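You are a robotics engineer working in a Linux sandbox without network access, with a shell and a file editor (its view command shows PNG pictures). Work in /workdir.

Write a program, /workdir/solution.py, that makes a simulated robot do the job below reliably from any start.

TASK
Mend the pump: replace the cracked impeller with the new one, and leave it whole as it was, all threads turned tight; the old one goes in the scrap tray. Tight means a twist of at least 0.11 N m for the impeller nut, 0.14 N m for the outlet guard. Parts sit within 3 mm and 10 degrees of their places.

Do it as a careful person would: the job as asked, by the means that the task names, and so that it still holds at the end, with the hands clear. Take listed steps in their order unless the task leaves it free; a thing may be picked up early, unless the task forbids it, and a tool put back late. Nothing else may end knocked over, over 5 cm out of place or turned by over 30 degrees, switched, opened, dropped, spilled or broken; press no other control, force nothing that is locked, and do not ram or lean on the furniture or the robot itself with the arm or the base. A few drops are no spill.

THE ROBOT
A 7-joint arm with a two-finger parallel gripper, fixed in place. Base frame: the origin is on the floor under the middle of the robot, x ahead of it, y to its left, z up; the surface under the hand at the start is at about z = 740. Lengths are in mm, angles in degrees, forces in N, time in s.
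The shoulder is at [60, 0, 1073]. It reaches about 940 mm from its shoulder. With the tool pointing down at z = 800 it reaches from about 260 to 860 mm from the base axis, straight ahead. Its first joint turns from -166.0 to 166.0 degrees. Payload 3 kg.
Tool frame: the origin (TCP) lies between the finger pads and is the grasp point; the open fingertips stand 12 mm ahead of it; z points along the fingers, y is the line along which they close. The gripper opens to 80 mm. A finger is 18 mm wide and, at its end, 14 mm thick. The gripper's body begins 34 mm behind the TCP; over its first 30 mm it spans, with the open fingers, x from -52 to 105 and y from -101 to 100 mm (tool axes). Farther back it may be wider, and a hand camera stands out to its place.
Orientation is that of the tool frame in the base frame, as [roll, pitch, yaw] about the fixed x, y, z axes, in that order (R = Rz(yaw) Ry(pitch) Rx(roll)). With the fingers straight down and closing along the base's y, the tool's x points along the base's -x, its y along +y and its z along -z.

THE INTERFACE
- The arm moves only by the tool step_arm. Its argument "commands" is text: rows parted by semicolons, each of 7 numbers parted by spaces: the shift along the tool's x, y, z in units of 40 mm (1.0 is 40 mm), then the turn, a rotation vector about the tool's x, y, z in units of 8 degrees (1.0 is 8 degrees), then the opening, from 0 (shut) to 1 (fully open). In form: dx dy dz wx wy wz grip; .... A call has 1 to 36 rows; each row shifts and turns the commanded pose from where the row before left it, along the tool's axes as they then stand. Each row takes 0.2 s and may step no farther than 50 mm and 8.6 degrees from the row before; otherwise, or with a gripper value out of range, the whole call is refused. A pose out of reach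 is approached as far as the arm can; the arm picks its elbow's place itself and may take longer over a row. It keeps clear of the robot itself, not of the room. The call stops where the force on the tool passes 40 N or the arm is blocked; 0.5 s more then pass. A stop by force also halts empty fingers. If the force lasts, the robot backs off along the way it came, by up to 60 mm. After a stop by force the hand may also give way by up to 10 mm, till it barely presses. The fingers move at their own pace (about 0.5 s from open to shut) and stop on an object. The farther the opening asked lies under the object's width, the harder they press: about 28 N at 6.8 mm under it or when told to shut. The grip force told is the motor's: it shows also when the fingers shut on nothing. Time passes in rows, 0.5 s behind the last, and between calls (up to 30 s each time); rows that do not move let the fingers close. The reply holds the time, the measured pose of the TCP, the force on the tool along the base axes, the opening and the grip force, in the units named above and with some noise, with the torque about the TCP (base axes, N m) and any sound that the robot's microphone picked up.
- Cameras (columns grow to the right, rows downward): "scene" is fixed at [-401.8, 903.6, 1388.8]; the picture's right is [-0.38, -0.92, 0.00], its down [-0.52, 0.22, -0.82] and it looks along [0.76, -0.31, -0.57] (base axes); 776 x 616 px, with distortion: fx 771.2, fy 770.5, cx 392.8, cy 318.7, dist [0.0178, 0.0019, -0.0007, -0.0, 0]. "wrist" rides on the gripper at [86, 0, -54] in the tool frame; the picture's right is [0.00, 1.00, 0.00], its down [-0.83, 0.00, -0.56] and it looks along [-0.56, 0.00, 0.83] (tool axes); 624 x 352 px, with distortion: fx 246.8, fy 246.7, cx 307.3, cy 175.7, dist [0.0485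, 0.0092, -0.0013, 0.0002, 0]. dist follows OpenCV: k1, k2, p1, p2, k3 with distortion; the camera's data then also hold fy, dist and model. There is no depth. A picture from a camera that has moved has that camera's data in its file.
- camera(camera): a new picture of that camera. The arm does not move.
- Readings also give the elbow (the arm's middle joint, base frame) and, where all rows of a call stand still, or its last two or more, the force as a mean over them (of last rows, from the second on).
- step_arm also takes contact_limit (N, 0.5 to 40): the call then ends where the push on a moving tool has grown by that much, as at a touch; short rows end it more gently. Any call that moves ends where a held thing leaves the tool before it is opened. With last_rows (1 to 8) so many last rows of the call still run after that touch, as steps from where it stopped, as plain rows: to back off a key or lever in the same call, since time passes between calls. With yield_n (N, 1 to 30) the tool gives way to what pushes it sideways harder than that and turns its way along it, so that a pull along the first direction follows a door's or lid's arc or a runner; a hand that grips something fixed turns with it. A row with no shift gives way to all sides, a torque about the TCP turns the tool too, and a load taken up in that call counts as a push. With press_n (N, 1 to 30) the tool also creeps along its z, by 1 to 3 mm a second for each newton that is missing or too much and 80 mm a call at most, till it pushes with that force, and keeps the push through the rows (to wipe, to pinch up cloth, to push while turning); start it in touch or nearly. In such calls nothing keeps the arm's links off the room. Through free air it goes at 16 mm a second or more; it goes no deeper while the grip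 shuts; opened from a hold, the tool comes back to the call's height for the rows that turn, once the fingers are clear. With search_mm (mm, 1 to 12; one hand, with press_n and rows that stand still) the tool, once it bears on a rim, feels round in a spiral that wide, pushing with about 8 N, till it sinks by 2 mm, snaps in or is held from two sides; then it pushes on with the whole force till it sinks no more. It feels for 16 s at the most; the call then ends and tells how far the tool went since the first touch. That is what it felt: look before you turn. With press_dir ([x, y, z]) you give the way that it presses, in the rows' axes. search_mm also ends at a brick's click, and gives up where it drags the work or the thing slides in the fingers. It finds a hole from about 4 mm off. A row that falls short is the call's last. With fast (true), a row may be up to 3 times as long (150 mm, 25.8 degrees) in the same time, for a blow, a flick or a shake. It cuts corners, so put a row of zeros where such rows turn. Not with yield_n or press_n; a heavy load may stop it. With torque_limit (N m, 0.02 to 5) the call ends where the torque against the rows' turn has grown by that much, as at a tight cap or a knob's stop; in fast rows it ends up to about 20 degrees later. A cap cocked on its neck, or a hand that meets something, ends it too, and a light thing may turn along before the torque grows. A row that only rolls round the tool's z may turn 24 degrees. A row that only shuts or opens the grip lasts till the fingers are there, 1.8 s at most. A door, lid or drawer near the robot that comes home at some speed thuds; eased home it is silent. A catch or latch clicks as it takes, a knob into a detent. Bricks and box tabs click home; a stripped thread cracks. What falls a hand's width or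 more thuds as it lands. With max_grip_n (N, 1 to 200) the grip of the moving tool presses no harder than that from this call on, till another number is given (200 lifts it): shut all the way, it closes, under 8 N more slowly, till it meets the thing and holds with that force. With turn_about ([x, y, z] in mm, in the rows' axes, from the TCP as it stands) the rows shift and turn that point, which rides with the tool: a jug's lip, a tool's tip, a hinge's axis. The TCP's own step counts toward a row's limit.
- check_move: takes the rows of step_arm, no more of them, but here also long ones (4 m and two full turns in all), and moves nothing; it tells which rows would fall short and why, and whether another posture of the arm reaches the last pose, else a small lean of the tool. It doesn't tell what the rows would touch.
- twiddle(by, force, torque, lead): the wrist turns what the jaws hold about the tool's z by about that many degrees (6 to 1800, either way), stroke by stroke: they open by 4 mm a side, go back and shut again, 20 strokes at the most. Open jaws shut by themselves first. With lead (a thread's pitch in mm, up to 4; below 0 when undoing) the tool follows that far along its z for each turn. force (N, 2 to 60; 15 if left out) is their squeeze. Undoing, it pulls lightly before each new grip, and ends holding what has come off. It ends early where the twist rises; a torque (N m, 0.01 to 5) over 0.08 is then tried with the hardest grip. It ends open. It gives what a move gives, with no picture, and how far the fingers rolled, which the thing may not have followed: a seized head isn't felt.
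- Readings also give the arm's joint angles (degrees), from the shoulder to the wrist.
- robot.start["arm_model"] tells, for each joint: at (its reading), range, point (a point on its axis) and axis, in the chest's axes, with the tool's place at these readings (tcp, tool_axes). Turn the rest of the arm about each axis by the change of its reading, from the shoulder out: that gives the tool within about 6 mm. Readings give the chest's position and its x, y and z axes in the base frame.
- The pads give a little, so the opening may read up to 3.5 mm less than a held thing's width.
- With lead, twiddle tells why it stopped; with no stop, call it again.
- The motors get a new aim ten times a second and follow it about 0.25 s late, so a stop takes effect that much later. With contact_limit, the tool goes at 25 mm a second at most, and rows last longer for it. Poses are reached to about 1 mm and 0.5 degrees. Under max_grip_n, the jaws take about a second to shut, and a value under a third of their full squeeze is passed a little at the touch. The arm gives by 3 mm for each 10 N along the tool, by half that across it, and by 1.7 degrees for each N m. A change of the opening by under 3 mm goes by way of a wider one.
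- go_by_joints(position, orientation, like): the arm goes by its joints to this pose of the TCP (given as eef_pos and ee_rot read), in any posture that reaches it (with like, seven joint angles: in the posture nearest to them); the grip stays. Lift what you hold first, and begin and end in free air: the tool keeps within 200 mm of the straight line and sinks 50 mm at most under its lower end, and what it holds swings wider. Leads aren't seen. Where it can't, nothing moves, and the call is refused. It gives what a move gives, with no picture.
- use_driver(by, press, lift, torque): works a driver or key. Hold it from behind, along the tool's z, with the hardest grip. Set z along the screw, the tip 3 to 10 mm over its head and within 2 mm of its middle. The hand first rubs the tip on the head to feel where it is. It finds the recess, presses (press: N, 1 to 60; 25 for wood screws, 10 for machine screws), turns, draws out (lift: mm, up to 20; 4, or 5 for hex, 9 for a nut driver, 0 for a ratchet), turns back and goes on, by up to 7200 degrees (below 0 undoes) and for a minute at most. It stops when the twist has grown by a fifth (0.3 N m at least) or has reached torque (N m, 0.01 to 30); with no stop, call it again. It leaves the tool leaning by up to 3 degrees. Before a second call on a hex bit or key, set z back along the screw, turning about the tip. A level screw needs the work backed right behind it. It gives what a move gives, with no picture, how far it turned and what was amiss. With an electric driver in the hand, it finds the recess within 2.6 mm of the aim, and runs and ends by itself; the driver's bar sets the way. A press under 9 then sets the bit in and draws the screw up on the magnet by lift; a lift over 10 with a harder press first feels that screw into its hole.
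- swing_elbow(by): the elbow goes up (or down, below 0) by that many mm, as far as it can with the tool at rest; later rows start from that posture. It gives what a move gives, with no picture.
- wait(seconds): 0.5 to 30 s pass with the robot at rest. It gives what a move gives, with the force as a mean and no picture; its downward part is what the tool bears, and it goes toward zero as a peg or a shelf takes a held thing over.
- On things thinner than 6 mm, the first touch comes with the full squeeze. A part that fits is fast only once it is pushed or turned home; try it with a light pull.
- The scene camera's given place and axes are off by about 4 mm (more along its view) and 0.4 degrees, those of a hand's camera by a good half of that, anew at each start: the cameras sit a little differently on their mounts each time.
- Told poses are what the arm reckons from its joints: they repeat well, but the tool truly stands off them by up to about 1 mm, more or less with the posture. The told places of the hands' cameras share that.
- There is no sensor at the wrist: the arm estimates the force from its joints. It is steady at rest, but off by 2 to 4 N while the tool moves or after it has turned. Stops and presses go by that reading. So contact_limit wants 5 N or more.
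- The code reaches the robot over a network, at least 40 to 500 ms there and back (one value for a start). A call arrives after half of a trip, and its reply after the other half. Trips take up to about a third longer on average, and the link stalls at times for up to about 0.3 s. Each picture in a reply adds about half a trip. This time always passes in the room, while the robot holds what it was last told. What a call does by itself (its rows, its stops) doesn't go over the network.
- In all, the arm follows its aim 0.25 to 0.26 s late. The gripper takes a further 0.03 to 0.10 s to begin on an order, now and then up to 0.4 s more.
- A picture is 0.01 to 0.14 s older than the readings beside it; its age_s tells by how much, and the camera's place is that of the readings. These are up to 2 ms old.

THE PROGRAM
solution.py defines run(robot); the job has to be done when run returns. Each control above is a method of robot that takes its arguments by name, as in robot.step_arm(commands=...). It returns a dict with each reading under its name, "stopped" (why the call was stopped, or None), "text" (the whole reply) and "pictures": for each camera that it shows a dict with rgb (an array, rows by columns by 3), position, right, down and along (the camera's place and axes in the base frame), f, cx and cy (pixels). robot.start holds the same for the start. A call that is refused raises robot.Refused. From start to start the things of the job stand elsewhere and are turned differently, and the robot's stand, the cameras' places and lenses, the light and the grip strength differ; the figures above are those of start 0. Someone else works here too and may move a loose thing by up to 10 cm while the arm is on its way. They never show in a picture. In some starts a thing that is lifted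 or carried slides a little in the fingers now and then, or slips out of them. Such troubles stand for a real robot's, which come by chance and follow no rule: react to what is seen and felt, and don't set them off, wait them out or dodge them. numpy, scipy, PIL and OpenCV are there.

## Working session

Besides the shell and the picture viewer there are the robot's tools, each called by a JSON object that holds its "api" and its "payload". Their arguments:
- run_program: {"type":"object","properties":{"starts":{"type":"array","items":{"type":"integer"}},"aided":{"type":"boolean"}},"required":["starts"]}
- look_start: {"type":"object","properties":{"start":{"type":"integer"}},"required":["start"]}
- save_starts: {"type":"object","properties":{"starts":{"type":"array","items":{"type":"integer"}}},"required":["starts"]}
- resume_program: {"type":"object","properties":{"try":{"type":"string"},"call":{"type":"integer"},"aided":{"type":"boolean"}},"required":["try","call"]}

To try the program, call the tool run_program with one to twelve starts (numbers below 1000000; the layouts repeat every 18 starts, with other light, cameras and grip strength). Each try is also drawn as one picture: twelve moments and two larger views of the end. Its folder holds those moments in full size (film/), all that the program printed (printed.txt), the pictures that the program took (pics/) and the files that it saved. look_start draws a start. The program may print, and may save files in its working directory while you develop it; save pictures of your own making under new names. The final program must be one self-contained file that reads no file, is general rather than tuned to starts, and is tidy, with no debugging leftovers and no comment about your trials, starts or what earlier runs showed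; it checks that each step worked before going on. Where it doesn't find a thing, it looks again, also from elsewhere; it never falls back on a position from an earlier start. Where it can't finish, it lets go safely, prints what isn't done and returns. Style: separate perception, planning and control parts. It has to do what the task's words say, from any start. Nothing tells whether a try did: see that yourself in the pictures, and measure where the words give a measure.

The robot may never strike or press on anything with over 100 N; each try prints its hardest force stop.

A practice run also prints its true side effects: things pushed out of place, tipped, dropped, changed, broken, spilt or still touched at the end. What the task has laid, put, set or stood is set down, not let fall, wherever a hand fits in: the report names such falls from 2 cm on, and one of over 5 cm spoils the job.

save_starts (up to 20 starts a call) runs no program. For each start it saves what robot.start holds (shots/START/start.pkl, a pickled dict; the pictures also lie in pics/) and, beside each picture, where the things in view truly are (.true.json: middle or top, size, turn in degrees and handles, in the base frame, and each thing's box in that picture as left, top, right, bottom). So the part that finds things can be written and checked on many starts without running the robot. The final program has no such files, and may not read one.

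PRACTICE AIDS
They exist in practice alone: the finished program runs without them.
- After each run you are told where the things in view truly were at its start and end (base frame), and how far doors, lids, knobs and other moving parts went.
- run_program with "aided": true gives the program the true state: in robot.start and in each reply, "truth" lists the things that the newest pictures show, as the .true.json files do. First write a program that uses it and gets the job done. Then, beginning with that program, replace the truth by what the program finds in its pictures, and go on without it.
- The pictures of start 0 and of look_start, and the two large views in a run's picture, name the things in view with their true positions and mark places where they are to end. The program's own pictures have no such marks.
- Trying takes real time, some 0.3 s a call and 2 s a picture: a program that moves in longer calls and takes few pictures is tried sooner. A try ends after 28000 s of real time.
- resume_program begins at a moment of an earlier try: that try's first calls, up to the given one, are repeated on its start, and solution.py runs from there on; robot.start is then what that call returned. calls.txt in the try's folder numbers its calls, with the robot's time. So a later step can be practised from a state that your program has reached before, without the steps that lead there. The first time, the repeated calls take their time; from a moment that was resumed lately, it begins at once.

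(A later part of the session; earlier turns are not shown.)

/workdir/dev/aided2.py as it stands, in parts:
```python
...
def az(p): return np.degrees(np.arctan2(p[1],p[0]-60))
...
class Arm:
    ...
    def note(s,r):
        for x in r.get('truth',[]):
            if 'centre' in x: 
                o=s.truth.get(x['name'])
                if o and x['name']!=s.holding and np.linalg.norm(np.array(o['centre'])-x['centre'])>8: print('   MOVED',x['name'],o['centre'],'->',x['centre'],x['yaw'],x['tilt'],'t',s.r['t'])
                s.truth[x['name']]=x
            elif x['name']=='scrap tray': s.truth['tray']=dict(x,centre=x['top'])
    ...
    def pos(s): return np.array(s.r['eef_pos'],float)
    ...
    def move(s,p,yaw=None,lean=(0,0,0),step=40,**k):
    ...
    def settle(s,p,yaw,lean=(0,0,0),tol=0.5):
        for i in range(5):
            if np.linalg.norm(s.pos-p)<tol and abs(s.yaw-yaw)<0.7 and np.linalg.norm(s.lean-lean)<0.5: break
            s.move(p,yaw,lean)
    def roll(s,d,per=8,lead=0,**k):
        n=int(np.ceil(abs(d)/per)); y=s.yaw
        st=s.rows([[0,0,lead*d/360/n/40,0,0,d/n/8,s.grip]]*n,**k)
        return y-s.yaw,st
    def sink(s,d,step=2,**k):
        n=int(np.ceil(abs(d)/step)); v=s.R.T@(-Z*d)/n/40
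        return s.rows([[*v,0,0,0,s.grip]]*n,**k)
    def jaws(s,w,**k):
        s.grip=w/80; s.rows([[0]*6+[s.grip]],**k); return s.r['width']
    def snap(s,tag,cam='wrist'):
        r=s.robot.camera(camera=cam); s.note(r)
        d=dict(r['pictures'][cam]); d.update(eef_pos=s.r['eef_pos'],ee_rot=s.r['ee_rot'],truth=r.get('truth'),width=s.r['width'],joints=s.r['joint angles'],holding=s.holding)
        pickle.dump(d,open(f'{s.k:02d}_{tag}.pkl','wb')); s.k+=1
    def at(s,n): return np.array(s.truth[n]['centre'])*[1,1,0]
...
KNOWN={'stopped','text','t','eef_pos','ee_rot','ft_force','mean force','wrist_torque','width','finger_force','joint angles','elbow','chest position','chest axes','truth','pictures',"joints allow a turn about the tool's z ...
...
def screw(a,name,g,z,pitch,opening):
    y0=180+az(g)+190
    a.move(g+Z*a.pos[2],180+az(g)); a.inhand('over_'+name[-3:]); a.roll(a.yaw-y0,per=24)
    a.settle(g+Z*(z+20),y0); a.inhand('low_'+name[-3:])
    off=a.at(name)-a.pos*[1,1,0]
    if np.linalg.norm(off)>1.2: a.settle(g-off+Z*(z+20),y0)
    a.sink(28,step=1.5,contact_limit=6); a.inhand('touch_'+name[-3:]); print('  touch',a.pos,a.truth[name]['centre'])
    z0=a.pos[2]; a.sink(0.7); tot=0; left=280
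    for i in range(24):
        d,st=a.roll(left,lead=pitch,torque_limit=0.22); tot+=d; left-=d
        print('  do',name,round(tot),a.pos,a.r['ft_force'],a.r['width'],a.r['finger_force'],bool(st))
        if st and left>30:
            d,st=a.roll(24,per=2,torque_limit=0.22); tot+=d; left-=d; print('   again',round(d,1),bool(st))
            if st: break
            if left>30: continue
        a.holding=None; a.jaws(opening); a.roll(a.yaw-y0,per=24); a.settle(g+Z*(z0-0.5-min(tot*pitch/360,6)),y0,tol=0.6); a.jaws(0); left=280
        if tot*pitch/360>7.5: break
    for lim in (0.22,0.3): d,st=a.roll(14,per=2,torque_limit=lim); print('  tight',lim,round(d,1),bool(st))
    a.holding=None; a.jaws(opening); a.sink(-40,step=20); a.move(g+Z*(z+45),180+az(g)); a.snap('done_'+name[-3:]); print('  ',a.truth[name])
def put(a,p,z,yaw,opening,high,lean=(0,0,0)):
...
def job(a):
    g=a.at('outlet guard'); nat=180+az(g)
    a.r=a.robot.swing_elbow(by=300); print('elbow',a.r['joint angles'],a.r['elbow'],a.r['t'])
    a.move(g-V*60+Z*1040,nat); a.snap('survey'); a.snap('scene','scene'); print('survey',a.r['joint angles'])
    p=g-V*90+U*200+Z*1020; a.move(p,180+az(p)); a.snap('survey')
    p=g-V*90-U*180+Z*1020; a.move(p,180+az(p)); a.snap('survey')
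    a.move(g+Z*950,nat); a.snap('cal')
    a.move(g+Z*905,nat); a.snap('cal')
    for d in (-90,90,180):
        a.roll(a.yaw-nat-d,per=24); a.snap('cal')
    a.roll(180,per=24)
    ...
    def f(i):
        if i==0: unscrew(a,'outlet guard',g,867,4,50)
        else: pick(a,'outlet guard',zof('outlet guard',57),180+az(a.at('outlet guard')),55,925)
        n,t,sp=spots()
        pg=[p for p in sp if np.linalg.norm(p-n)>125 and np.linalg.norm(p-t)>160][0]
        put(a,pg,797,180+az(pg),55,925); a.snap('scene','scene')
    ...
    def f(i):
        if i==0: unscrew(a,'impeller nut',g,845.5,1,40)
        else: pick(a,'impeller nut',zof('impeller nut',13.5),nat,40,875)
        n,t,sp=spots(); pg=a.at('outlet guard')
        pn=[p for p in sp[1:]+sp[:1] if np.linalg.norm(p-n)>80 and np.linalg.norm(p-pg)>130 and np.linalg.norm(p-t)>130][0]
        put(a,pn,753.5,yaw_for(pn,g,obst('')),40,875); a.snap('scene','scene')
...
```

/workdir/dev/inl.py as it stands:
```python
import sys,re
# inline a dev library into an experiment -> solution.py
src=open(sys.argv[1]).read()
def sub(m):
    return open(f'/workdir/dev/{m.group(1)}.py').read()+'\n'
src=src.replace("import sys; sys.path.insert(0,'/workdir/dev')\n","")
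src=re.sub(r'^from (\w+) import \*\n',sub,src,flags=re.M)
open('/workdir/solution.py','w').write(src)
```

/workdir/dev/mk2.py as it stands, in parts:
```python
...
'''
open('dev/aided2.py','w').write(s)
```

{"api": "save_starts", "payload": {"starts": [22,26,40,44,18,19,20,21,23,24,25,27,28,29,30,31,32,33,34,35]}}

```text
shots/22: start.pkl, pics/000_scene.true.json, pics/000_wrist.true.json
shots/26: start.pkl, pics/000_scene.true.json, pics/000_wrist.true.json
shots/40: start.pkl, pics/000_scene.true.json, pics/000_wrist.true.json
shots/44: start.pkl, pics/000_scene.true.json, pics/000_wrist.true.json
shots/18: start.pkl, pics/000_scene.true.json, pics/000_wrist.true.json
shots/19: start.pkl, pics/000_scene.true.json, pics/000_wrist.true.json
shots/20: start.pkl, pics/000_scene.true.json, pics/000_wrist.true.json
shots/21: start.pkl, pics/000_scene.true.json, pics/000_wrist.true.json
shots/23: start.pkl, pics/000_scene.true.json, pics/000_wrist.true.json
shots/24: start.pkl, pics/000_scene.true.json, pics/000_wrist.true.json
shots/25: start.pkl, pics/000_scene.true.json, pics/000_wrist.true.json
shots/27: start.pkl, pics/000_scene.true.json, pics/000_wrist.true.json
shots/28: start.pkl, pics/000_scene.true.json, pics/000_wrist.true.json
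shots/29: start.pkl, pics/000_scene.true.json, pics/000_wrist.true.json
shots/30: start.pkl, pics/000_scene.true.json, pics/000_wrist.true.json
shots/31: start.pkl, pics/000_scene.true.json, pics/000_wrist.true.json
shots/32: start.pkl, pics/000_scene.true.json, pics/000_wrist.true.json
shots/33: start.pkl, pics/000_scene.true.json, pics/000_wrist.true.json
shots/34: start.pkl, pics/000_scene.true.json, pics/000_wrist.true.json
shots/35: start.pkl, pics/000_scene.true.json, pics/000_wrist.true.json
```

```bash
cd /workdir && cat runs/019_start4/log.txt | sed "s/the arm would meet the robot's body/BODY/g; s/another posture.*)//" | cut -c1-90; python3 -c "
import pickle,numpy as np
for i in (22,26,40,44,18,19,20,21):
    s=pickle.load(open(f'shots/{i}/start.pkl','rb')); print(i,s['eef_pos'],s['joint angles'],np.round(s['pictures']['scene']['position']))"
```

```text
180.0
165 1300 0 0 0 OK 0.2
165 1300 0 0 60 OK 0.1
165 1300 140 90 0 row 4, 5, 6 (row 4: BODY; short by 139.0 mm and 42.0 degrees; another po
165 1300 140 90 60 OK 0.2
165 1300 270 100 0 OK 0.2
165 1300 270 100 60 OK 0.1
165 1300 180 100 0 OK 0.1
165 1300 180 100 60 OK 0.1
165 1400 0 0 0 OK 0.2
165 1400 0 0 60 OK 0.1
165 1400 140 90 0 row 4, 5, 6 (row 4: BODY; short by 135.0 mm and 41.0 degrees; another po
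165 1400 140 90 60 OK 0.1
165 1400 270 100 0 OK 0.1
165 1400 270 100 60 OK 0.2
165 1400 180 100 0 OK 0.1
165 1400 180 100 60 OK 0.1
165 1500 0 0 0 row 4, 5, 6 (row 4: BODY; short by 129.0 mm and 31.0 degrees; another postu
165 1500 0 0 60 OK 0.1
165 1500 140 90 0 row 4, 5, 6 (row 4: BODY; short by 149.0 mm and 44.0 degrees; another po
165 1500 140 90 60 row 4, 5, 6 (row 4: BODY; short by 93.0 mm and 10.0 degrees; another po
165 1500 270 100 0 OK 0.2
165 1500 270 100 60 OK 0.2
165 1500 180 100 0 OK 0.2
165 1500 180 100 60 OK 0.2
195 1300 0 0 0 OK 0.5
195 1300 0 0 60 OK 0.4
195 1300 140 90 0 OK 0.5
195 1300 140 90 60 OK 0.5
195 1300 270 100 0 OK 0.5
195 1300 270 100 60 OK 0.5
195 1300 180 100 0 OK 0.5
195 1300 180 100 60 OK 0.4
195 1400 0 0 0 OK 0.5
195 1400 0 0 60 OK 0.5
195 1400 140 90 0 OK 0.5
195 1400 140 90 60 OK 0.5
195 1400 270 100 0 OK 0.6
195 1400 270 100 60 OK 0.5
195 1400 180 100 0 OK 0.5
195 1400 180 100 60 OK 0.5
195 1500 0 0 0 OK 0.5
195 1500 0 0 60 OK 0.6
195 1500 140 90 0 row 4, 5, 6 (row 4: BODY; short by 72.0 mm and 19.0 degrees; another pos
195 1500 140 90 60 row 5, 6 (row 5: BODY; short by 313.0 mm and 10.0 degrees; another post
195 1500 270 100 0 OK 0.6
195 1500 270 100 60 OK 0.6
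195 1500 180 100 0 OK 0.6
195 1500 180 100 60 OK 0.5
22 [311.6, 465.0, 1089.8] [59.6, -4.0, 1.9, 120.5, 0.1, 63.6, 61.5] [-388.  723. 1546.]
26 [321.4, 458.2, 1109.4] [58.6, -5.0, 1.6, 118.6, 0.2, 66.4, 60.2] [-514.  792. 1355.]
40 [342.1, 443.2, 1071.6] [57.3, -3.7, 0.2, 122.9, 0.0, 60.9, 57.5] [-295.  884. 1557.]
44 [325.4, 360.1, 1124.2] [52.6, -19.5, 0.9, 131.5, 0.3, 68.0, 53.3] [-259.  828. 1623.]
18 [417.7, 159.9, 1137.6] [22.4, -30.0, 1.5, 138.4, 0.7, 71.6, 23.6] [-502.  766. 1893.]
19 [440.0, 203.0, 1074.0] [26.1, -20.2, 1.9, 139.7, 0.7, 60.6, 27.5] [-402.  560. 1534.]
20 [25.0, 400.4, 1068.4] [64.9, -28.7, 27.9, 144.6, 14.8, 62.1, 82.8] [-424.  662. 1923.]
21 [-78.8, 478.3, 1119.9] [47.6, -18.2, 53.4, 122.6, 15.5, 69.3, 93.9] [ 517.  -40. 1587.]
```

```bash
cd /workdir && cat > dev/e12.py <<'EOF'
import sys; sys.path.insert(0,'/workdir/dev')
from aided2 import *
def pol(A,r,z): return np.array([60+r*np.cos(np.radians(A)),r*np.sin(np.radians(A)),z])
def run(robot):
    a=Arm(robot); p=a.pos; y0=a.yaw
    r0=np.hypot(p[0]-60,p[1]); a0=az(p); A,H,ca,cr,ym=170,1400,225,80,60
    pts=[(pol((a0+A)/2,r0+30,p[2]),y0+40),(pol(A,r0,p[2]),y0+90),(pol(A,r0-60,H),y0+90),(pol(ca,cr,H),y0+ym),(pol(50,300,H),230),(pol(50,470,1100),230)]
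    y=y0
    for q,yq in pts:
        a.move(q,a.yaw+yq-y,step=30); y=yq; print(a.r['eef_pos'],a.r['joint angles'],a.r['ft_force'])
    a.r=robot.swing_elbow(by=300); print(a.r['joint angles'],a.r['elbow'])
EOF
python3 dev/inl.py dev/e12.py; python3 -c "
import pickle,numpy as np,glob
print(sorted((round(np.degrees(np.arctan2(s['eef_pos'][1],s['eef_pos'][0]-60))),round(s['joint angles'][2]),int(f.split('/')[1])) for f in glob.glob('shots/*/start.pkl') for s in [pickle.load(open(f,'rb'))]))"
```

```text
[(23, -11, 31), (24, 2, 18), (27, 2, 6), (28, 2, 19), (29, 2, 24), (31, 1, 33), (32, 2, 23), (33, 0, 10), (33, 1, 35), (34, 0, 5), (42, 0, 7), (43, 1, 16), (46, 0, 0), (49, 0, 11), (54, 1, 44), (56, 1, 1), (58, 0, 40), (60, 2, 26), (61, 2, 15), (62, 2, 22), (65, 1, 9), (68, 1, 28), (72, 0, 27), (72, 1, 3), (75, 1, 14), (75, 1, 17), (78, 1, 13), (80, 2, 32), (84, 8, 29), (84, 10, 25), (88, 19, 34), (91, 23, 12), (95, 28, 20), (95, 38, 2), (106, 53, 21), (111, 28, 30), (119, 47, 8), (124, 61, 4)]
```

{"api": "run_program", "payload": {"starts": [4,8], "aided": true}}

```text
start 4: the program ran to its end; ended at 18 s after 7 calls; force stops 0; side effects: none; picture: runs/021_start4/film.png
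truly, at the start (base frame, mm): new impeller middle [300.0, 536.0, 752.0], turned 163.0 degrees; impeller nut middle [219.0, 643.0, 839.0], turned -45.0 degrees; outlet guard middle [219.0, 643.0, 840.0], turned -45.0 degrees; cracked impeller middle [219.0, 643.0, 819.0], turned -45.0 degrees; scrap tray top [43.0, 708.0, 744.0], turned -13.0 degrees
truly, at the end (base frame, mm): new impeller middle [300.0, 536.0, 752.0], turned 163.0 degrees; impeller nut middle [219.0, 643.0, 839.0], turned -45.0 degrees; outlet guard middle [219.0, 643.0, 840.0], turned -45.0 degrees; cracked impeller middle [219.0, 643.0, 819.0], turned -45.0 degrees; scrap tray top [43.0, 708.0, 744.0], turned -13.0 degrees; blue plug middle [422.0, 272.0, 747.0], turned 17.0 degrees; green plug middle [455.0, 304.0, 747.0], turned 17.0 degrees; red plug middle [488.0, 337.0, 747.0], turned 17.0 degrees; yellow plug middle [520.0, 369.0, 747.0], turned 17.0 degrees
[-335.6, 255.5, 1071.1] [70.4, -39.4, 67.0, 130.7, 37.9, 71.5, 77.6] [-0.2, 1.6, -0.3]
[-375.2, 77.1, 1071.9] [98.9, -42.8, 61.6, 135.5, 38.6, 72.5, 49.2] [-0.1, 3.6, -0.1]
[-314.4, 67.9, 1400.1] [97.6, -36.0, 39.7, 89.9, 25.2, 116.8, 53.7] [2.2, 2.4, -0.1]
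[3.9, -56.5, 1401.0] [107.5, -71.9, 6.6, 106.9, 10.7, 144.6, 58.4] [1.0, 3.3, -0.1]
[251.6, 231.0, 1400.6] [124.6, -49.1, -29.8, 98.4, -27.2, 123.7, 38.2] [-0.1, 1.5, 0.1]
[361.4, 360.0, 1099.1] [134.3, -52.3, -66.3, 126.7, -46.4, 83.6, 36.6] [-0.2, 3.1, -0.2]
[76.0, -16.1, -24.3, 130.4, -6.8, 64.5, 5.5] [89.1, -22.9, 1397.0]

start 8: the program ran to its end; ended at 19 s after 7 calls; force stops 0; side effects: none; picture: runs/021_start8/film.png
truly, at the start (base frame, mm): new impeller middle [378.0, 500.0, 752.0], turned 100.0 degrees; impeller nut middle [254.0, 608.0, 839.0], turned -45.0 degrees; outlet guard middle [254.0, 608.0, 840.0], turned -45.0 degrees; cracked impeller middle [254.0, 608.0, 819.0], turned -45.0 degrees; scrap tray top [113.0, 819.0, 744.0], turned -6.0 degrees
truly, at the end (base frame, mm): new impeller middle [378.0, 500.0, 752.0], turned 100.0 degrees; impeller nut middle [254.0, 608.0, 839.0], turned -45.0 degrees; outlet guard middle [254.0, 608.0, 840.0], turned -45.0 degrees; cracked impeller middle [254.0, 608.0, 819.0], turned -45.0 degrees; scrap tray top [113.0, 819.0, 744.0], turned -6.0 degrees; blue plug middle [458.0, 236.0, 747.0], turned 17.0 degrees; green plug middle [490.0, 269.0, 747.0], turned 17.0 degrees; red plug middle [523.0, 301.0, 747.0], turned 17.0 degrees; yellow plug middle [555.0, 334.0, 747.0], turned 17.0 degrees
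[-292.8, 250.8, 1154.9] [44.6, -81.9, 53.5, 123.4, 61.1, 114.4, 52.2] [0.1, 0.9, -0.3]
[-336.4, 70.3, 1156.8] [73.3, -82.4, 51.3, 127.4, 57.8, 114.6, 26.2] [0.1, -0.2, -0.8]
[-277.3, 60.7, 1400.0] [67.8, -58.0, 34.5, 91.3, 41.7, 133.1, 29.1] [-0.6, 1.5, -2.4]
[2.5, -58.0, 1400.9] [79.8, -74.3, 4.3, 105.4, 7.4, 148.7, 27.4] [-1.9, 0.2, -0.5]
[253.0, 229.9, 1398.7] [87.1, -37.8, -18.6, 100.8, -12.3, 115.0, 17.2] [-0.7, 1.1, -2.2]
[362.8, 359.6, 1100.1] [89.5, -18.2, -36.6, 129.9, -11.6, 65.5, 9.5] [-1.7, 0.2, -1.4]
[71.6, -15.5, -20.2, 130.2, -5.7, 64.5, 4.8] [83.9, -18.1, 1397.9]
```

```bash
cd /workdir && cat > dev/e13.py <<'EOF'
import sys; sys.path.insert(0,'/workdir/dev')
from aided2 import *
def tz(a,n=6):
    v=[]
    for i in range(n):
        a.r=a.robot.wait(seconds=0.5); v.append(a.r['wrist_torque'][2])
    return v
def run(robot):
    a=Arm(robot); a.grip=0.5
    print(a.r['eef_pos'],a.yaw,a.r['joint angles'])
    a.roll(a.yaw-(180+az(a.pos)+100),per=24)
    def probe(f,deg=12):
        a.jaws(0,max_grip_n=f); w=a.r['width']; ff=a.r['finger_force']; t0=tz(a,2)
        d,st=a.roll(deg,per=2); t1=[a.r['wrist_torque'][2]]+tz(a,4); F=a.r['mean force']; w1=a.r['width']
        a.jaws(40); t2=tz(a,3)
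        print(f,ff,w,w1,round(d,1),t0,t1,t2,np.round(np.array(F)-a.r['mean force'],1))
    for f in (10,10,15,15,20,28): probe(f)
    a.jaws(0,max_grip_n=200); print(a.roll(-150,lead=1)); a.jaws(40)
    for f in (15,15,28,28): probe(f)
EOF
python3 dev/inl.py dev/e13.py
```

```text
(no output)
```

{"api": "resume_program", "payload": {"try": "runs/010_start0", "call": 250, "aided": true}}

```text
start 0: the program ran to its end; ended at 751 s after 124 calls; force stops 0; side effects: none; picture: runs/022_start0/film.png
truly, at the start (base frame, mm): new impeller middle [458.0, 517.0, 752.0], turned -13.0 degrees; impeller nut middle [290.0, 643.0, 839.0], turned -45.0 degrees; outlet guard middle [290.0, 643.0, 840.0], turned -45.0 degrees; cracked impeller middle [290.0, 643.0, 819.0], turned -45.0 degrees; scrap tray top [159.0, 834.0, 744.0], turned -44.0 degrees; blue plug middle [493.0, 272.0, 747.0], turned 17.0 degrees; green plug middle [526.0, 304.0, 747.0], turned 17.0 degrees; red plug middle [558.0, 337.0, 747.0], turned 17.0 degrees; yellow plug middle [591.0, 369.0, 747.0], turned 17.0 degrees
truly, at the end (base frame, mm): new impeller middle [290.0, 644.0, 819.0], turned -45.0 degrees; impeller nut middle [290.0, 643.0, 839.0], turned -124.0 degrees; outlet guard middle [423.0, 353.0, 770.0], turned 124.0 degrees; cracked impeller middle [159.0, 835.0, 756.0], turned -44.0 degrees; scrap tray top [159.0, 834.0, 744.0], turned -44.0 degrees; pump unit leaflet middle [487.0, 783.0, 873.0], turned -51.0 degrees; scrap tray middle [159.0, 834.0, 755.0], turned -44.0 degrees; yellow plug middle [591.0, 369.0, 747.0], turned 17.0 degrees; red plug middle [558.0, 337.0, 747.0], turned 17.0 degrees; green plug middle [526.0, 304.0, 747.0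], turned 17.0 degrees; blue plug middle [493.0, 272.0, 747.0], turned 17.0 degrees
[290.2, 643.8, 847.6] 251.59842916977928 [56.2, 41.1, 16.5, 94.0, -14.3, 47.9, 7.0]
10 7.7 23.0 23.0 12.2 [0.05, 0.05] [0.04, 0.0, -0.06, -0.05, -0.04] [-0.02, -0.03, -0.03] [ 0.6 -0.7  1.4]
10 8.2 23.4 22.3 12.1 [-0.03, -0.06] [0.01, -0.04, -0.02, -0.04, -0.05] [-0.03, -0.03, -0.03] [-0.6 -0.4  0.8]
15 12.9 22.3 22.7 11.4 [-0.06, -0.06] [0.02, -0.03, -0.05, -0.04, 0.02] [-0.07, -0.07, -0.03] [ 0.2 -1.3 -0.3]
15 13.4 23.0 23.0 12.1 [0.06, 0.01] [0.16, 0.04, 0.0, 0.06, 0.02] [0.0, 0.0, 0.01] [-0.6  0.5 -0.7]
20 17.1 23.0 22.3 12.1 [-0.02, -0.03] [-0.08, -0.1, -0.07, -0.08, -0.13] [-0.02, -0.02, -0.02] [-0.9  0.5  1. ]
28 27.5 22.0 22.0 11.2 [-0.04, -0.1] [0.15, 0.14, 0.13, 0.14, 0.11] [-0.04, -0.03, -0.03] [ 0.9 -0.5 -0.8]
(np.float64(-150.10174534741702), None)
15 13.9 22.3 22.3 12.1 [0.05, 0.02] [0.03, 0.06, 0.04, 0.02, 0.0] [0.0, 0.02, 0.0] [-2.1 -4.4  2.8]
15 13.7 22.3 22.3 12.2 [-0.01, -0.01] [-0.09, -0.09, -0.1, -0.11, -0.09] [-0.07, -0.09, -0.09] [-1.3 -2.9  0.9]
28 28.3 22.0 22.0 11.9 [-0.07, -0.04] [-0.14, -0.13, -0.13, -0.12, -0.16] [-0.17, -0.19, -0.18] [ 0.8  0.7 -1. ]
28 28.0 22.0 22.0 12.0 [-0.2, -0.19] [-0.12, -0.11, -0.07, -0.07, -0.03] [0.0, 0.0, -0.01] [ 1.  -0.5 -0.6]
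```

```bash
cd /workdir && cat > dev/e13.py <<'EOF'
import sys; sys.path.insert(0,'/workdir/dev')
from aided2 import *
def run(robot):
    a=Arm(robot); a.grip=0.5; g=np.array([290,643.5,845.5]); y0=180+az(a.pos)+170; out=[]
    def back():
        a.jaws(40); a.roll(a.yaw-y0-10,per=24); a.settle(g,y0+10); a.roll(10)
    def yaw():
        a.note(robot.camera(camera='wrist')); return a.truth['impeller nut']['yaw']
    back(); out.append(f'start {yaw()}')
    a.jaws(0,max_grip_n=200); a.roll(-60); out.append(f'loose {yaw()}')
    for f in (5,8,10,12,14,17,20,24,200):
        back(); a.jaws(0,max_grip_n=f); a.roll(90 if f==5 else 10,per=4); w=[]; t=[]
        for i in range(6): a.roll(6,per=3); w.append(a.r['width']); t.append(a.r['wrist_torque'][2])
        out.append(f"grip {f} {a.r['finger_force']} {yaw()} {w} {t}")
    for rep in range(2):
        back(); a.jaws(0,max_grip_n=200); a.roll(-50); out.append(f'loose {yaw()}')
        for T in (0.08,0.11,0.14,0.17,0.2,0.25,0.3,0.35):
            back(); a.jaws(0); d,st=a.roll(60,per=2,torque_limit=T); out.append(f"lim {T} {d:.1f} {bool(st)} {yaw()} {a.r['wrist_torque'][2]}")
    open('log.txt','w').write('\n'.join(out))
EOF
python3 dev/inl.py dev/e13.py
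```

```text
(no output)
```

{"api": "resume_program", "payload": {"try": "runs/010_start0", "call": 250, "aided": true}}

```text
start 0: the program ran to its end; ended at 924 s after 297 calls; force stops 0; side effects: pump nut is still touched; picture: runs/023_start0/film.png
truly, at the start (base frame, mm): new impeller middle [458.0, 517.0, 752.0], turned -13.0 degrees; impeller nut middle [290.0, 643.0, 839.0], turned -45.0 degrees; outlet guard middle [290.0, 643.0, 840.0], turned -45.0 degrees; cracked impeller middle [290.0, 643.0, 819.0], turned -45.0 degrees; scrap tray top [159.0, 834.0, 744.0], turned -44.0 degrees; blue plug middle [493.0, 272.0, 747.0], turned 17.0 degrees; green plug middle [526.0, 304.0, 747.0], turned 17.0 degrees; red plug middle [558.0, 337.0, 747.0], turned 17.0 degrees; yellow plug middle [591.0, 369.0, 747.0], turned 17.0 degrees
truly, at the end (base frame, mm): new impeller middle [290.0, 644.0, 819.0], turned -45.0 degrees; impeller nut middle [290.0, 643.0, 839.0], turned 134.0 degrees; outlet guard middle [423.0, 353.0, 770.0], turned 124.0 degrees; cracked impeller middle [159.0, 835.0, 756.0], turned -44.0 degrees; scrap tray top [159.0, 834.0, 744.0], turned -44.0 degrees; pump unit leaflet middle [487.0, 783.0, 873.0], turned -51.0 degrees; scrap tray middle [159.0, 834.0, 755.0], turned -44.0 degrees; yellow plug middle [591.0, 369.0, 747.0], turned 17.0 degrees; red plug middle [558.0, 337.0, 747.0], turned 17.0 degrees; green plug middle [526.0, 304.0, 747.0], turned 17.0 degrees; blue plug middle [493.0, 272.0, 747.0], turned 17.0 degrees
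```

```bash
cd /workdir && cat runs/023_start0/log.txt
```

```text
start 144.0
loose -168.0
grip 5 5.7 162.0 [23.4, 23.4, 23.0, 22.3, 23.0, 23.4] [-0.06, 0.03, -0.05, 0.02, 0.09, 0.09]
grip 8 6.2 159.0 [23.0, 23.4, 23.4, 23.0, 22.7, 22.3] [0.14, 0.16, 0.01, 0.04, -0.04, 0.04]
grip 10 7.9 158.0 [22.7, 23.0, 23.4, 23.0, 22.7, 22.3] [0.0, -0.07, -0.13, -0.03, 0.01, -0.08]
grip 12 10.9 155.0 [22.3, 23.0, 23.0, 23.0, 23.0, 22.3] [0.07, 0.06, 0.06, -0.03, -0.12, 0.07]
grip 14 12.6 150.0 [22.3, 22.3, 23.0, 23.0, 23.0, 23.0] [0.08, 0.11, 0.06, 0.01, 0.1, 0.07]
grip 17 15.2 148.0 [22.3, 22.3, 22.7, 23.0, 23.0, 23.0] [-0.1, 0.15, 0.21, 0.12, -0.02, 0.01]
grip 20 16.0 147.0 [22.7, 22.3, 22.7, 23.0, 23.0, 23.0] [-0.18, 0.13, 0.19, 0.13, -0.04, 0.01]
grip 24 22.3 140.0 [22.3, 22.0, 22.0, 22.3, 22.7, 23.0] [-0.12, 0.12, 0.18, 0.08, 0.09, 0.01]
grip 200 27.8 138.0 [23.0, 22.3, 22.0, 22.3, 22.7, 23.0] [0.14, 0.07, 0.24, 0.3, 0.17, 0.1]
loose -178.0
lim 0.08 16.7 True 165.0 -0.08
lim 0.11 16.0 True 152.0 -0.23
lim 0.14 23.2 True 146.0 -0.22
lim 0.17 0.3 True 146.0 0.01
lim 0.2 21.5 True 146.0 -0.1
lim 0.25 25.7 True 143.0 -0.09
lim 0.3 6.1 True 143.0 0.11
lim 0.35 59.8 False 137.0 0.02
loose -179.0
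lim 0.08 26.2 True 154.0 -0.09
lim 0.11 3.5 True 155.0 -0.13
lim 0.14 1.7 True 155.0 0.01
lim 0.17 17.5 True 151.0 -0.21
lim 0.2 4.2 True 151.0 -0.04
lim 0.25 59.7 False 136.0 0.01
lim 0.3 60.2 False 135.0 0.09
lim 0.35 0.4 True 134.0 0.03
```

```bash
cd /workdir && cat > dev/e14.py <<'EOF'
import sys; sys.path.insert(0,'/workdir/dev')
from aided2 import *
def run(robot):
    a=Arm(robot); g=a.at('outlet guard')+Z*867; nat=180+az(g); y0=nat+150; out=[]
    a.move(g+Z*100,nat); a.move(g+Z*30,y0); a.jaws(50); a.settle(g,y0)
    def back():
        a.jaws(50); a.roll(a.yaw-y0-10,per=24); a.settle(g,y0+10); a.roll(10)
    def yaw():
        a.note(robot.camera(camera='wrist')); return a.truth['outlet guard']['yaw']
    back(); out.append(f'start {yaw()}')
    a.jaws(0,max_grip_n=200); a.roll(-50,lead=4); out.append(f'loose {yaw()}')
    for f in (5,8,12,16,20,24,28,200):
        back(); a.jaws(0,max_grip_n=f); a.roll(90 if f==5 else 30,per=4); w=[]; t=[]
        for i in range(6): a.roll(6,per=3); w.append(a.r['width']); t.append(a.r['wrist_torque'][2]); a.snap('slip')
        out.append(f"grip {f} {a.r['finger_force']} {yaw()} {w} {t} {[k for k in a.r if k not in KNOWN]}")
    for rep in range(1):
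        back(); a.jaws(0,max_grip_n=200); a.roll(-50,lead=4); a.jaws(50); back(); a.jaws(0); a.roll(-30,lead=4); out.append(f'loose {yaw()}')
        for T in (0.14,0.17,0.2,0.25,0.3,0.35,0.4,0.5):
            back(); a.jaws(0); d,st=a.roll(80,per=2,torque_limit=T); out.append(f"lim {T} {d:.1f} {bool(st)} {yaw()} {a.r['wrist_torque'][2]}")
    a.jaws(50); a.sink(-40,step=20)
    open('log.txt','w').write('\n'.join(out))
EOF
python3 dev/inl.py dev/e14.py
```

```text
(no output)
```

{"api": "run_program", "payload": {"starts": [5], "aided": true}}

```text
start 5: the program ran to its end; ended at 302 s after 281 calls; force stops 0; side effects: none; picture: runs/024_start5/film.png
truly, at the start (base frame, mm): new impeller middle [550.0, 592.0, 752.0], turned -37.0 degrees; impeller nut middle [360.0, 714.0, 839.0], turned -45.0 degrees; outlet guard middle [360.0, 714.0, 840.0], turned -45.0 degrees; cracked impeller middle [360.0, 714.0, 819.0], turned -45.0 degrees; scrap tray top [180.0, 797.0, 744.0], turned -33.0 degrees; blue plug middle [564.0, 342.0, 747.0], turned 17.0 degrees; green plug middle [596.0, 375.0, 747.0], turned 17.0 degrees; red plug middle [629.0, 407.0, 747.0], turned 17.0 degrees; yellow plug middle [661.0, 440.0, 747.0], turned 17.0 degrees
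truly, at the end (base frame, mm): new impeller middle [550.0, 592.0, 752.0], turned -37.0 degrees; impeller nut middle [360.0, 714.0, 839.0], turned -45.0 degrees; outlet guard middle [360.0, 714.0, 840.0], turned -44.0 degrees; cracked impeller middle [360.0, 714.0, 819.0], turned -45.0 degrees; scrap tray top [180.0, 797.0, 744.0], turned -33.0 degrees; scrap tray middle [180.0, 797.0, 755.0], turned -33.0 degrees; pump unit leaflet middle [505.0, 988.0, 873.0], turned -33.0 degrees; green plug middle [596.0, 375.0, 747.0], turned 17.0 degrees
```

```bash
cd /workdir && cat runs/024_start5/log.txt
```

```text
start -45.0
loose 5.0
grip 5 4.5 -35.0 [34.7, 34.3, 34.3, 34.3, 34.7, 34.3] [0.28, 0.24, 0.19, 0.3, 0.25, 0.05] []
grip 8 6.3 -41.0 [34.7, 34.3, 34.3, 34.7, 34.3, 33.9] [0.31, 0.15, 0.39, 0.25, 0.35, 0.38] []
grip 12 12.5 -45.0 [34.3, 34.3, 33.9, 34.3, 34.3, 34.3] [0.32, 0.31, 0.37, 0.51, 0.42, 0.28] []
grip 16 14.6 -45.0 [34.3, 34.3, 33.9, 34.3, 34.3, 34.3] [0.52, 0.57, 0.33, 0.6, 0.46, 0.5] []
grip 20 17.9 -45.0 [34.3, 34.3, 33.9, 33.9, 34.3, 34.3] [0.57, 0.36, 0.23, 0.51, 0.36, 0.48] []
grip 24 21.1 -45.0 [34.3, 34.3, 33.9, 33.9, 34.3, 34.3] [0.62, 0.51, 0.37, 0.71, 0.75, 0.55] []
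grip 28 25.7 -45.0 [34.3, 33.9, 33.9, 33.9, 34.3, 33.9] [0.6, 0.54, 0.49, 0.73, 0.54, 0.68] []
grip 200 35.7 -45.0 [33.9, 33.9, 33.5, 33.9, 33.9, 33.9] [1.01, 0.65, 0.79, 1.17, 0.85, 0.55] []
loose 36.0
lim 0.14 6.7 True 29.0 0.06
lim 0.17 55.7 True -27.0 -0.06
lim 0.2 11.9 True -38.0 -0.08
lim 0.25 3.1 True -41.0 -0.23
lim 0.3 3.8 True -45.0 0.02
lim 0.35 0.7 True -44.0 -0.07
lim 0.4 1.7 True -44.0 -0.24
lim 0.5 1.9 True -44.0 0.08
```

```bash
cd /workdir && python3 - <<'EOF'
s=open('dev/aided2.py').read()
s=s.replace("""    a.r=a.robot.swing_elbow(by=300); print('elbow'""","""    if az(a.pos)>115:
        pol=lambda A,r,z: np.array([60+r*np.cos(np.radians(A)),r*np.sin(np.radians(A)),z])
        p=a.pos; y=y0=a.yaw; r0=np.hypot(p[0]-60,p[1]); a0=az(p); A,H,ca,cr,ym=170,1400,225,80,60
        for q,yq in [(pol((a0+A)/2,r0+30,p[2]),y0+40),(pol(A,r0,p[2]),y0+90),(pol(A,r0-60,H),y0+90),(pol(ca,cr,H),y0+ym),(pol(50,300,H),230),(pol(50,470,1100),230)]:
            a.move(q,a.yaw+yq-y,step=30); y=yq
    a.r=a.robot.swing_elbow(by=300); print('elbow'""")
a=s.index("    z0=a.pos[2]; a.sink(0.7); tot=0; left=280"); b=s.index("    a.holding=None; a.jaws(opening); a.sink(-40,step=20); a.move(g+Z*(z+45)")
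s=s[:a]+'''    z0=a.pos[2]; a.sink(0.7); tot=0
    for i in range(9 if pitch==1 else 3):
        d,st=a.roll(250,lead=pitch if tot*pitch/360<5.5 else 0); tot+=d; w=[]
        for k in range(6):
            d,st=a.roll(6,per=6); tot+=d; w.append(a.r['width'])
            if k in (0,2) and pitch>1: a.snap('stall')
        print('  do',name,round(tot),a.pos,a.r['ft_force'],w,a.r['finger_force'],a.truth[name]['yaw'])
        a.holding=None; a.jaws(opening); a.roll(a.yaw-y0,per=24); a.settle(g+Z*max(z,z0-0.5-min(tot*pitch/360,6)),y0,tol=0.6); a.jaws(0,max_grip_n=26)
    a.jaws(opening,max_grip_n=200)
'''+s[b:]
open('dev/aided2.py','w').write(s)
EOF
cp dev/aided2.py solution.py
```

```text
(no output)
```

{"api": "run_program", "payload": {"starts": [4,8,6,7,9,10,11,12,13,14,15,16], "aided": true}}

```text
start 4: the program ran to its end; ended at 583 s after 406 calls; force stops 0; side effects: none; picture: runs/025_start4/film.png
truly, at the start (base frame, mm): new impeller middle [300.0, 536.0, 752.0], turned 163.0 degrees; impeller nut middle [219.0, 643.0, 839.0], turned -45.0 degrees; outlet guard middle [219.0, 643.0, 840.0], turned -45.0 degrees; cracked impeller middle [219.0, 643.0, 819.0], turned -45.0 degrees; scrap tray top [43.0, 708.0, 744.0], turned -13.0 degrees
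truly, at the end (base frame, mm): new impeller middle [219.0, 643.0, 819.0], turned 75.0 degrees; impeller nut middle [219.0, 643.0, 839.0], turned 14.0 degrees; outlet guard middle [219.0, 643.0, 840.0], turned -16.0 degrees; cracked impeller middle [43.0, 709.0, 756.0], turned -30.0 degrees; scrap tray top [43.0, 708.0, 744.0], turned -13.0 degrees; scrap tray middle [43.0, 708.0, 755.0], turned -13.0 degrees; pump unit leaflet middle [425.0, 886.0, 873.0], turned -44.0 degrees
DONE

start 8: the program ran to its end; ended at 680 s after 427 calls; force stops 0; side effects: none; picture: runs/025_start8/film.png
truly, at the start (base frame, mm): new impeller middle [378.0, 500.0, 752.0], turned 100.0 degrees; impeller nut middle [254.0, 608.0, 839.0], turned -45.0 degrees; outlet guard middle [254.0, 608.0, 840.0], turned -45.0 degrees; cracked impeller middle [254.0, 608.0, 819.0], turned -45.0 degrees; scrap tray top [113.0, 819.0, 744.0], turned -6.0 degrees
truly, at the end (base frame, mm): new impeller middle [254.0, 608.0, 819.0], turned 14.0 degrees; impeller nut middle [254.0, 608.0, 839.0], turned 64.0 degrees; outlet guard middle [254.0, 608.0, 840.0], turned -17.0 degrees; cracked impeller middle [114.0, 821.0, 756.0], turned -32.0 degrees; scrap tray top [113.0, 819.0, 744.0], turned -6.0 degrees; pump unit leaflet middle [476.0, 805.0, 873.0], turned -49.0 degrees; scrap tray middle [113.0, 819.0, 755.0], turned -6.0 degrees
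DONE

start 6: the program ran to its end; ended at 625 s after 448 calls; force stops 0; side effects: none; picture: runs/025_start6/film.png
truly, at the start (base frame, mm): new impeller middle [610.0, 364.0, 752.0], turned 107.0 degrees; impeller nut middle [396.0, 537.0, 839.0], turned -45.0 degrees; outlet guard middle [396.0, 537.0, 840.0], turned -45.0 degrees; cracked impeller middle [396.0, 537.0, 819.0], turned -45.0 degrees; scrap tray top [222.0, 676.0, 744.0], turned -21.0 degrees; blue plug middle [599.0, 166.0, 747.0], turned 17.0 degrees; green plug middle [632.0, 198.0, 747.0], turned 17.0 degrees; red plug middle [664.0, 231.0, 747.0], turned 17.0 degrees
truly, at the end (base frame, mm): new impeller middle [396.0, 537.0, 819.0], turned -45.0 degrees; impeller nut middle [396.0, 537.0, 839.0], turned 63.0 degrees; outlet guard middle [396.0, 537.0, 840.0], turned -111.0 degrees; cracked impeller middle [223.0, 677.0, 756.0], turned -27.0 degrees; scrap tray top [222.0, 676.0, 744.0], turned -21.0 degrees; scrap tray middle [222.0, 676.0, 755.0], turned -21.0 degrees; pump unit leaflet middle [554.0, 801.0, 873.0], turned -32.0 degrees
   MOVED impeller nut [552.0, 427.0, 747.0] -> [511.0, 436.0, 747.0] -37.0 0 t 293.9
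   MOVED impeller nut [511.0, 436.0, 747.0] -> [497.0, 439.0, 747.0] -37.0 0 t 293.9
   MOVED impeller nut [497.0, 439.0, 747.0] -> [476.0, 443.0, 747.0] -37.0 0 t 295.2
  bumped [477.2 441.9 755.7]
   LOST outlet guard 526.3 [401.0, 529.0, 925.1] 0.0 stopped in row 8: the held thing left the tool; the commanded pose is now the measured one
   AFTERLOSS {'name': 'outlet guard', 'centre': [468.0, 382.0, 770.0], 'size': [101.0, 101.0, 60.0], 'yaw': -37.0, 'tilt': 0, 'foot_top_z': [740.0, 800.0]}
DONE

start 7: the program ran to its end; ended at 635 s after 394 calls; force stops 0; side effects: none; picture: runs/025_start7/film.png
truly, at the start (base frame, mm): new impeller middle [391.0, 386.0, 752.0], turned 7.0 degrees; impeller nut middle [290.0, 502.0, 839.0], turned -45.0 degrees; outlet guard middle [290.0, 502.0, 840.0], turned -45.0 degrees; cracked impeller middle [290.0, 502.0, 819.0], turned -45.0 degrees; scrap tray top [111.0, 578.0, 744.0], turned -56.0 degrees; red plug middle [558.0, 195.0, 747.0], turned 17.0 degrees; yellow plug middle [591.0, 228.0, 747.0], turned 17.0 degrees; green plug middle [526.0, 163.0, 747.0], turned 17.0 degrees; blue plug middle [493.0, 130.0, 747.0], turned 17.0 degrees; pump unit leaflet middle [522.0, 649.0, 873.0], turned -50.0 degrees
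truly, at the end (base frame, mm): new impeller middle [290.0, 502.0, 819.0], turned -45.0 degrees; impeller nut middle [290.0, 502.0, 839.0], turned 59.0 degrees; outlet guard middle [290.0, 502.0, 840.0], turned -16.0 degrees; cracked impeller middle [111.0, 578.0, 756.0], turned -25.0 degrees; scrap tray top [111.0, 578.0, 744.0], turned -56.0 degrees; scrap tray middle [111.0, 578.0, 755.0], turned -56.0 degrees; pump unit leaflet middle [522.0, 649.0, 873.0], turned -50.0 degrees
   MOVED outlet guard [289.0, 502.0, 847.0] -> [290.0, 502.0, 855.0] 155.0 0 t 61.8
DONE

start 9: the program ran to its end; ended at 660 s after 436 calls; force stops 0; side effects: none; picture: runs/025_start9/film.png
truly, at the start (base frame, mm): new impeller middle [586.0, 527.0, 752.0], turned -128.0 degrees; impeller nut middle [467.0, 608.0, 839.0], turned -45.0 degrees; outlet guard middle [467.0, 608.0, 840.0], turned -45.0 degrees; cracked impeller middle [467.0, 608.0, 819.0], turned -45.0 degrees; scrap tray top [271.0, 784.0, 744.0], turned -41.0 degrees
truly, at the end (base frame, mm): new impeller middle [467.0, 608.0, 819.0], turned 135.0 degrees; impeller nut middle [467.0, 608.0, 839.0], turned 6.0 degrees; outlet guard middle [467.0, 608.0, 840.0], turned -13.0 degrees; cracked impeller middle [271.0, 785.0, 756.0], turned -27.0 degrees; scrap tray top [271.0, 784.0, 744.0], turned -41.0 degrees; pump unit leaflet middle [574.0, 852.0, 873.0], turned -31.0 degrees; scrap tray middle [271.0, 784.0, 755.0], turned -41.0 degrees
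   LOST outlet guard 68.3 [602.4, 318.0, 812.7] 0.0 stopped in row 4: the force on the tool changed by as much as was asked; the commanded pose now lies on the row's line, as far along as the tool got
   AFTERLOSS {'name': 'outlet guard', 'centre': [606.0, 310.0, 770.0], 'size': [101.0, 101.0, 60.0], 'yaw': -48.0, 'tilt': 0, 'foot_top_z': [740.0, 800.0]}
   LOST outlet guard 87.4 [606.0, 309.1, 925.0] 0.0 stopped in row 7: the held thing left the tool; the commanded pose is now the measured one
   AFTERLOSS {'name': 'outlet guard', 'centre': [628.0, 325.0, 770.0], 'size': [101.0, 101.0, 60.0], 'yaw': -48.0, 'tilt': 0, 'foot_top_z': [740.0, 800.0]}
DONE

start 10: the program ran to its end; ended at 584 s after 410 calls; force stops 0; side effects: none; picture: runs/025_start10/film.png
truly, at the start (base frame, mm): new impeller middle [521.0, 385.0, 752.0], turned -47.0 degrees; impeller nut middle [361.0, 502.0, 839.0], turned -45.0 degrees; outlet guard middle [361.0, 502.0, 840.0], turned -45.0 degrees; cracked impeller middle [361.0, 502.0, 819.0], turned -45.0 degrees; scrap tray top [170.0, 686.0, 744.0], turned -11.0 degrees; blue plug middle [564.0, 130.0, 747.0], turned 17.0 degrees; green plug middle [596.0, 163.0, 747.0], turned 17.0 degrees; red plug middle [629.0, 195.0, 747.0], turned 17.0 degrees; yellow plug middle [661.0, 228.0, 747.0], turned 17.0 degrees
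truly, at the end (base frame, mm): new impeller middle [360.0, 502.0, 819.0], turned -44.0 degrees; impeller nut middle [361.0, 502.0, 839.0], turned 63.0 degrees; outlet guard middle [361.0, 502.0, 840.0], turned -16.0 degrees; cracked impeller middle [171.0, 686.0, 756.0], turned -24.0 degrees; scrap tray top [170.0, 686.0, 744.0], turned -11.0 degrees; pump unit leaflet middle [572.0, 694.0, 873.0], turned -48.0 degrees; scrap tray middle [170.0, 686.0, 755.0], turned -11.0 degrees
DONE

start 11: the program ran to its end; ended at 627 s after 391 calls; force stops 0; side effects: none; picture: runs/025_start11/film.png
truly, at the start (base frame, mm): new impeller middle [498.0, 230.0, 752.0], turned -19.0 degrees; impeller nut middle [325.0, 467.0, 839.0], turned -45.0 degrees; outlet guard middle [325.0, 467.0, 840.0], turned -45.0 degrees; cracked impeller middle [325.0, 467.0, 819.0], turned -45.0 degrees; scrap tray top [103.0, 574.0, 744.0], turned -59.0 degrees; pump unit leaflet middle [495.0, 621.0, 873.0], turned -35.0 degrees; green plug middle [561.0, 127.0, 747.0], turned 17.0 degrees; blue plug middle [529.0, 95.0, 747.0], turned 17.0 degrees; red plug middle [594.0, 160.0, 747.0], turned 17.0 degrees; yellow plug middle [626.0, 192.0, 747.0], turned 17.0 degrees
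truly, at the end (base frame, mm): new impeller middle [325.0, 467.0, 819.0], turned -46.0 degrees; impeller nut middle [325.0, 467.0, 839.0], turned 77.0 degrees; outlet guard middle [325.0, 467.0, 840.0], turned -14.0 degrees; cracked impeller middle [103.0, 573.0, 756.0], turned -19.0 degrees; scrap tray top [103.0, 574.0, 744.0], turned -59.0 degrees; pump unit leaflet middle [495.0, 621.0, 873.0], turned -35.0 degrees; scrap tray middle [103.0, 574.0, 755.0], turned -59.0 degrees
   MOVED outlet guard [481.0, 354.0, 770.0] -> [490.0, 363.0, 770.0] -45.0 0 t 531.1
   MOVED outlet guard [490.0, 363.0, 770.0] -> [518.0, 392.0, 770.0] -46.0 0 t 531.1
DONE

start 12: the program ran to its end; ended at 572 s after 405 calls; force stops 0; side effects: none; picture: runs/025_start12/film.png
truly, at the start (base frame, mm): new impeller middle [474.0, 498.0, 752.0], turned 5.0 degrees; impeller nut middle [325.0, 608.0, 839.0], turned -45.0 degrees; outlet guard middle [325.0, 608.0, 840.0], turned -45.0 degrees; cracked impeller middle [325.0, 608.0, 819.0], turned -45.0 degrees; scrap tray top [211.0, 765.0, 744.0], turned -51.0 degrees
truly, at the end (base frame, mm): new impeller middle [325.0, 608.0, 819.0], turned -105.0 degrees; impeller nut middle [325.0, 608.0, 839.0], turned 61.0 degrees; outlet guard middle [325.0, 608.0, 840.0], turned -16.0 degrees; cracked impeller middle [211.0, 766.0, 756.0], turned -33.0 degrees; scrap tray top [211.0, 765.0, 744.0], turned -51.0 degrees; scrap tray middle [211.0, 765.0, 755.0], turned -51.0 degrees; pump unit leaflet middle [523.0, 832.0, 873.0], turned -50.0 degrees
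DONE

start 13: the program ran to its end; ended at 595 s after 388 calls; force stops 0; side effects: none; picture: runs/025_start13/film.png
truly, at the start (base frame, mm): new impeller middle [456.0, 390.0, 752.0], turned 41.0 degrees; impeller nut middle [325.0, 537.0, 839.0], turned -45.0 degrees; outlet guard middle [325.0, 537.0, 840.0], turned -45.0 degrees; cracked impeller middle [325.0, 537.0, 819.0], turned -45.0 degrees; scrap tray top [150.0, 652.0, 744.0], turned -51.0 degrees; scrap tray middle [150.0, 652.0, 755.0], turned -51.0 degrees
truly, at the end (base frame, mm): new impeller middle [326.0, 538.0, 819.0], turned -105.0 degrees; impeller nut middle [325.0, 537.0, 839.0], turned 15.0 degrees; outlet guard middle [325.0, 537.0, 840.0], turned -16.0 degrees; cracked impeller middle [149.0, 654.0, 756.0], turned -29.0 degrees; scrap tray top [150.0, 652.0, 744.0], turned -51.0 degrees; pump unit leaflet middle [413.0, 733.0, 873.0], turned -43.0 degrees; scrap tray middle [150.0, 652.0, 755.0], turned -51.0 degrees
   MOVED outlet guard [325.0, 537.0, 847.0] -> [324.0, 537.0, 855.0] 155.0 1 t 56.2
DONE

start 14: the program ran to its end; ended at 266 s after 141 calls; force stops 0; side effects: none; picture: runs/025_start14/film.png
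truly, at the start (base frame, mm): new impeller middle [482.0, 618.0, 752.0], turned -52.0 degrees; impeller nut middle [361.0, 714.0, 839.0], turned -45.0 degrees; outlet guard middle [361.0, 714.0, 840.0], turned -45.0 degrees; cracked impeller middle [361.0, 714.0, 819.0], turned -45.0 degrees; scrap tray top [176.0, 789.0, 744.0], turned -53.0 degrees
truly, at the end (base frame, mm): new impeller middle [483.0, 621.0, 752.0], turned -57.0 degrees; impeller nut middle [439.0, 611.0, 749.0], turned -134.0 degrees; outlet guard middle [497.0, 424.0, 770.0], turned 130.0 degrees; cracked impeller middle [361.0, 714.0, 819.0], turned -45.0 degrees; scrap tray top [176.0, 789.0, 744.0], turned -53.0 degrees; blue plug middle [564.0, 342.0, 747.0], turned 17.0 degrees; green plug middle [596.0, 375.0, 747.0], turned 17.0 degrees; red plug middle [629.0, 407.0, 747.0], turned 17.0 degrees; yellow plug middle [661.0, 440.0, 747.0], turned 17.0 degrees; scrap tray middle [176.0, 789.0, 755.0], turned -53.0 degrees
   LOST outlet guard 66.0 [361.0, 714.3, 925.2] 0.0 None
   AFTERLOSS {'name': 'outlet guard', 'centre': [361.0, 714.0, 846.0], 'size': [101.0, 101.0, 60.0], 'yaw': 153.0, 'tilt': 0, 'foot_top_z': [816.0, 877.0]}
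   LOST impeller nut 260.0 [377.2, 519.1, 874.8] 0.0 None
   MOVED impeller nut [444.0, 599.0, 751.0] -> [439.0, 611.0, 749.0] -134.0 29 t 260.0
   AFTERLOSS {'name': 'impeller nut', 'centre': [439.0, 611.0, 749.0], 'size': [24.0, 22.0, 14.0], 'yaw': -134.0, 'tilt': 29, 'foot_top_z': [736.0, 763.0]}
    print('   LOST',s.holding,r['t'],r['eef_pos'],r['width'],r['stopped']); raise Lost()

start 15: the program ran to its end; ended at 576 s after 398 calls; force stops 0; side effects: none; picture: runs/025_start15/film.png
truly, at the start (base frame, mm): new impeller middle [414.0, 451.0, 752.0], turned -179.0 degrees; impeller nut middle [290.0, 643.0, 839.0], turned -45.0 degrees; outlet guard middle [290.0, 643.0, 840.0], turned -45.0 degrees; cracked impeller middle [290.0, 643.0, 819.0], turned -45.0 degrees; scrap tray top [80.0, 801.0, 744.0], turned -18.0 degrees; blue plug middle [493.0, 272.0, 747.0], turned 17.0 degrees; green plug middle [526.0, 304.0, 747.0], turned 17.0 degrees
truly, at the end (base frame, mm): new impeller middle [290.0, 643.0, 819.0], turned -169.0 degrees; impeller nut middle [290.0, 643.0, 839.0], turned 69.0 degrees; outlet guard middle [290.0, 643.0, 840.0], turned -19.0 degrees; cracked impeller middle [81.0, 802.0, 756.0], turned -28.0 degrees; scrap tray top [80.0, 801.0, 744.0], turned -18.0 degrees; pump unit leaflet middle [540.0, 751.0, 873.0], turned -43.0 degrees; scrap tray middle [80.0, 801.0, 755.0], turned -18.0 degrees
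DONE

start 16: the program ran to its end; ended at 646 s after 431 calls; force stops 0; side effects: none; picture: runs/025_start16/film.png
truly, at the start (base frame, mm): new impeller middle [560.0, 344.0, 752.0], turned -140.0 degrees; impeller nut middle [325.0, 537.0, 839.0], turned -45.0 degrees; outlet guard middle [325.0, 537.0, 840.0], turned -45.0 degrees; cracked impeller middle [325.0, 537.0, 819.0], turned -45.0 degrees; scrap tray top [132.0, 725.0, 744.0], turned -17.0 degrees; blue plug middle [529.0, 166.0, 747.0], turned 17.0 degrees; green plug middle [561.0, 198.0, 747.0], turned 17.0 degrees
truly, at the end (base frame, mm): new impeller middle [325.0, 538.0, 819.0], turned 75.0 degrees; impeller nut middle [325.0, 537.0, 839.0], turned 56.0 degrees; outlet guard middle [325.0, 537.0, 840.0], turned -11.0 degrees; cracked impeller middle [133.0, 726.0, 756.0], turned -24.0 degrees; scrap tray top [132.0, 725.0, 744.0], turned -17.0 degrees; pump unit leaflet middle [536.0, 642.0, 873.0], turned -47.0 degrees; scrap tray middle [132.0, 725.0, 755.0], turned -17.0 degrees
   LOST outlet guard 541.0 [363.4, 451.8, 924.3] 0.0 stopped in row 7: the held thing left the tool; the commanded pose is now the measured one
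   AFTERLOSS {'name': 'outlet guard', 'centre': [420.0, 318.0, 770.0], 'size': [101.0, 101.0, 60.0], 'yaw': -43.0, 'tilt': 0, 'foot_top_z': [740.0, 801.0]}
DONE
```

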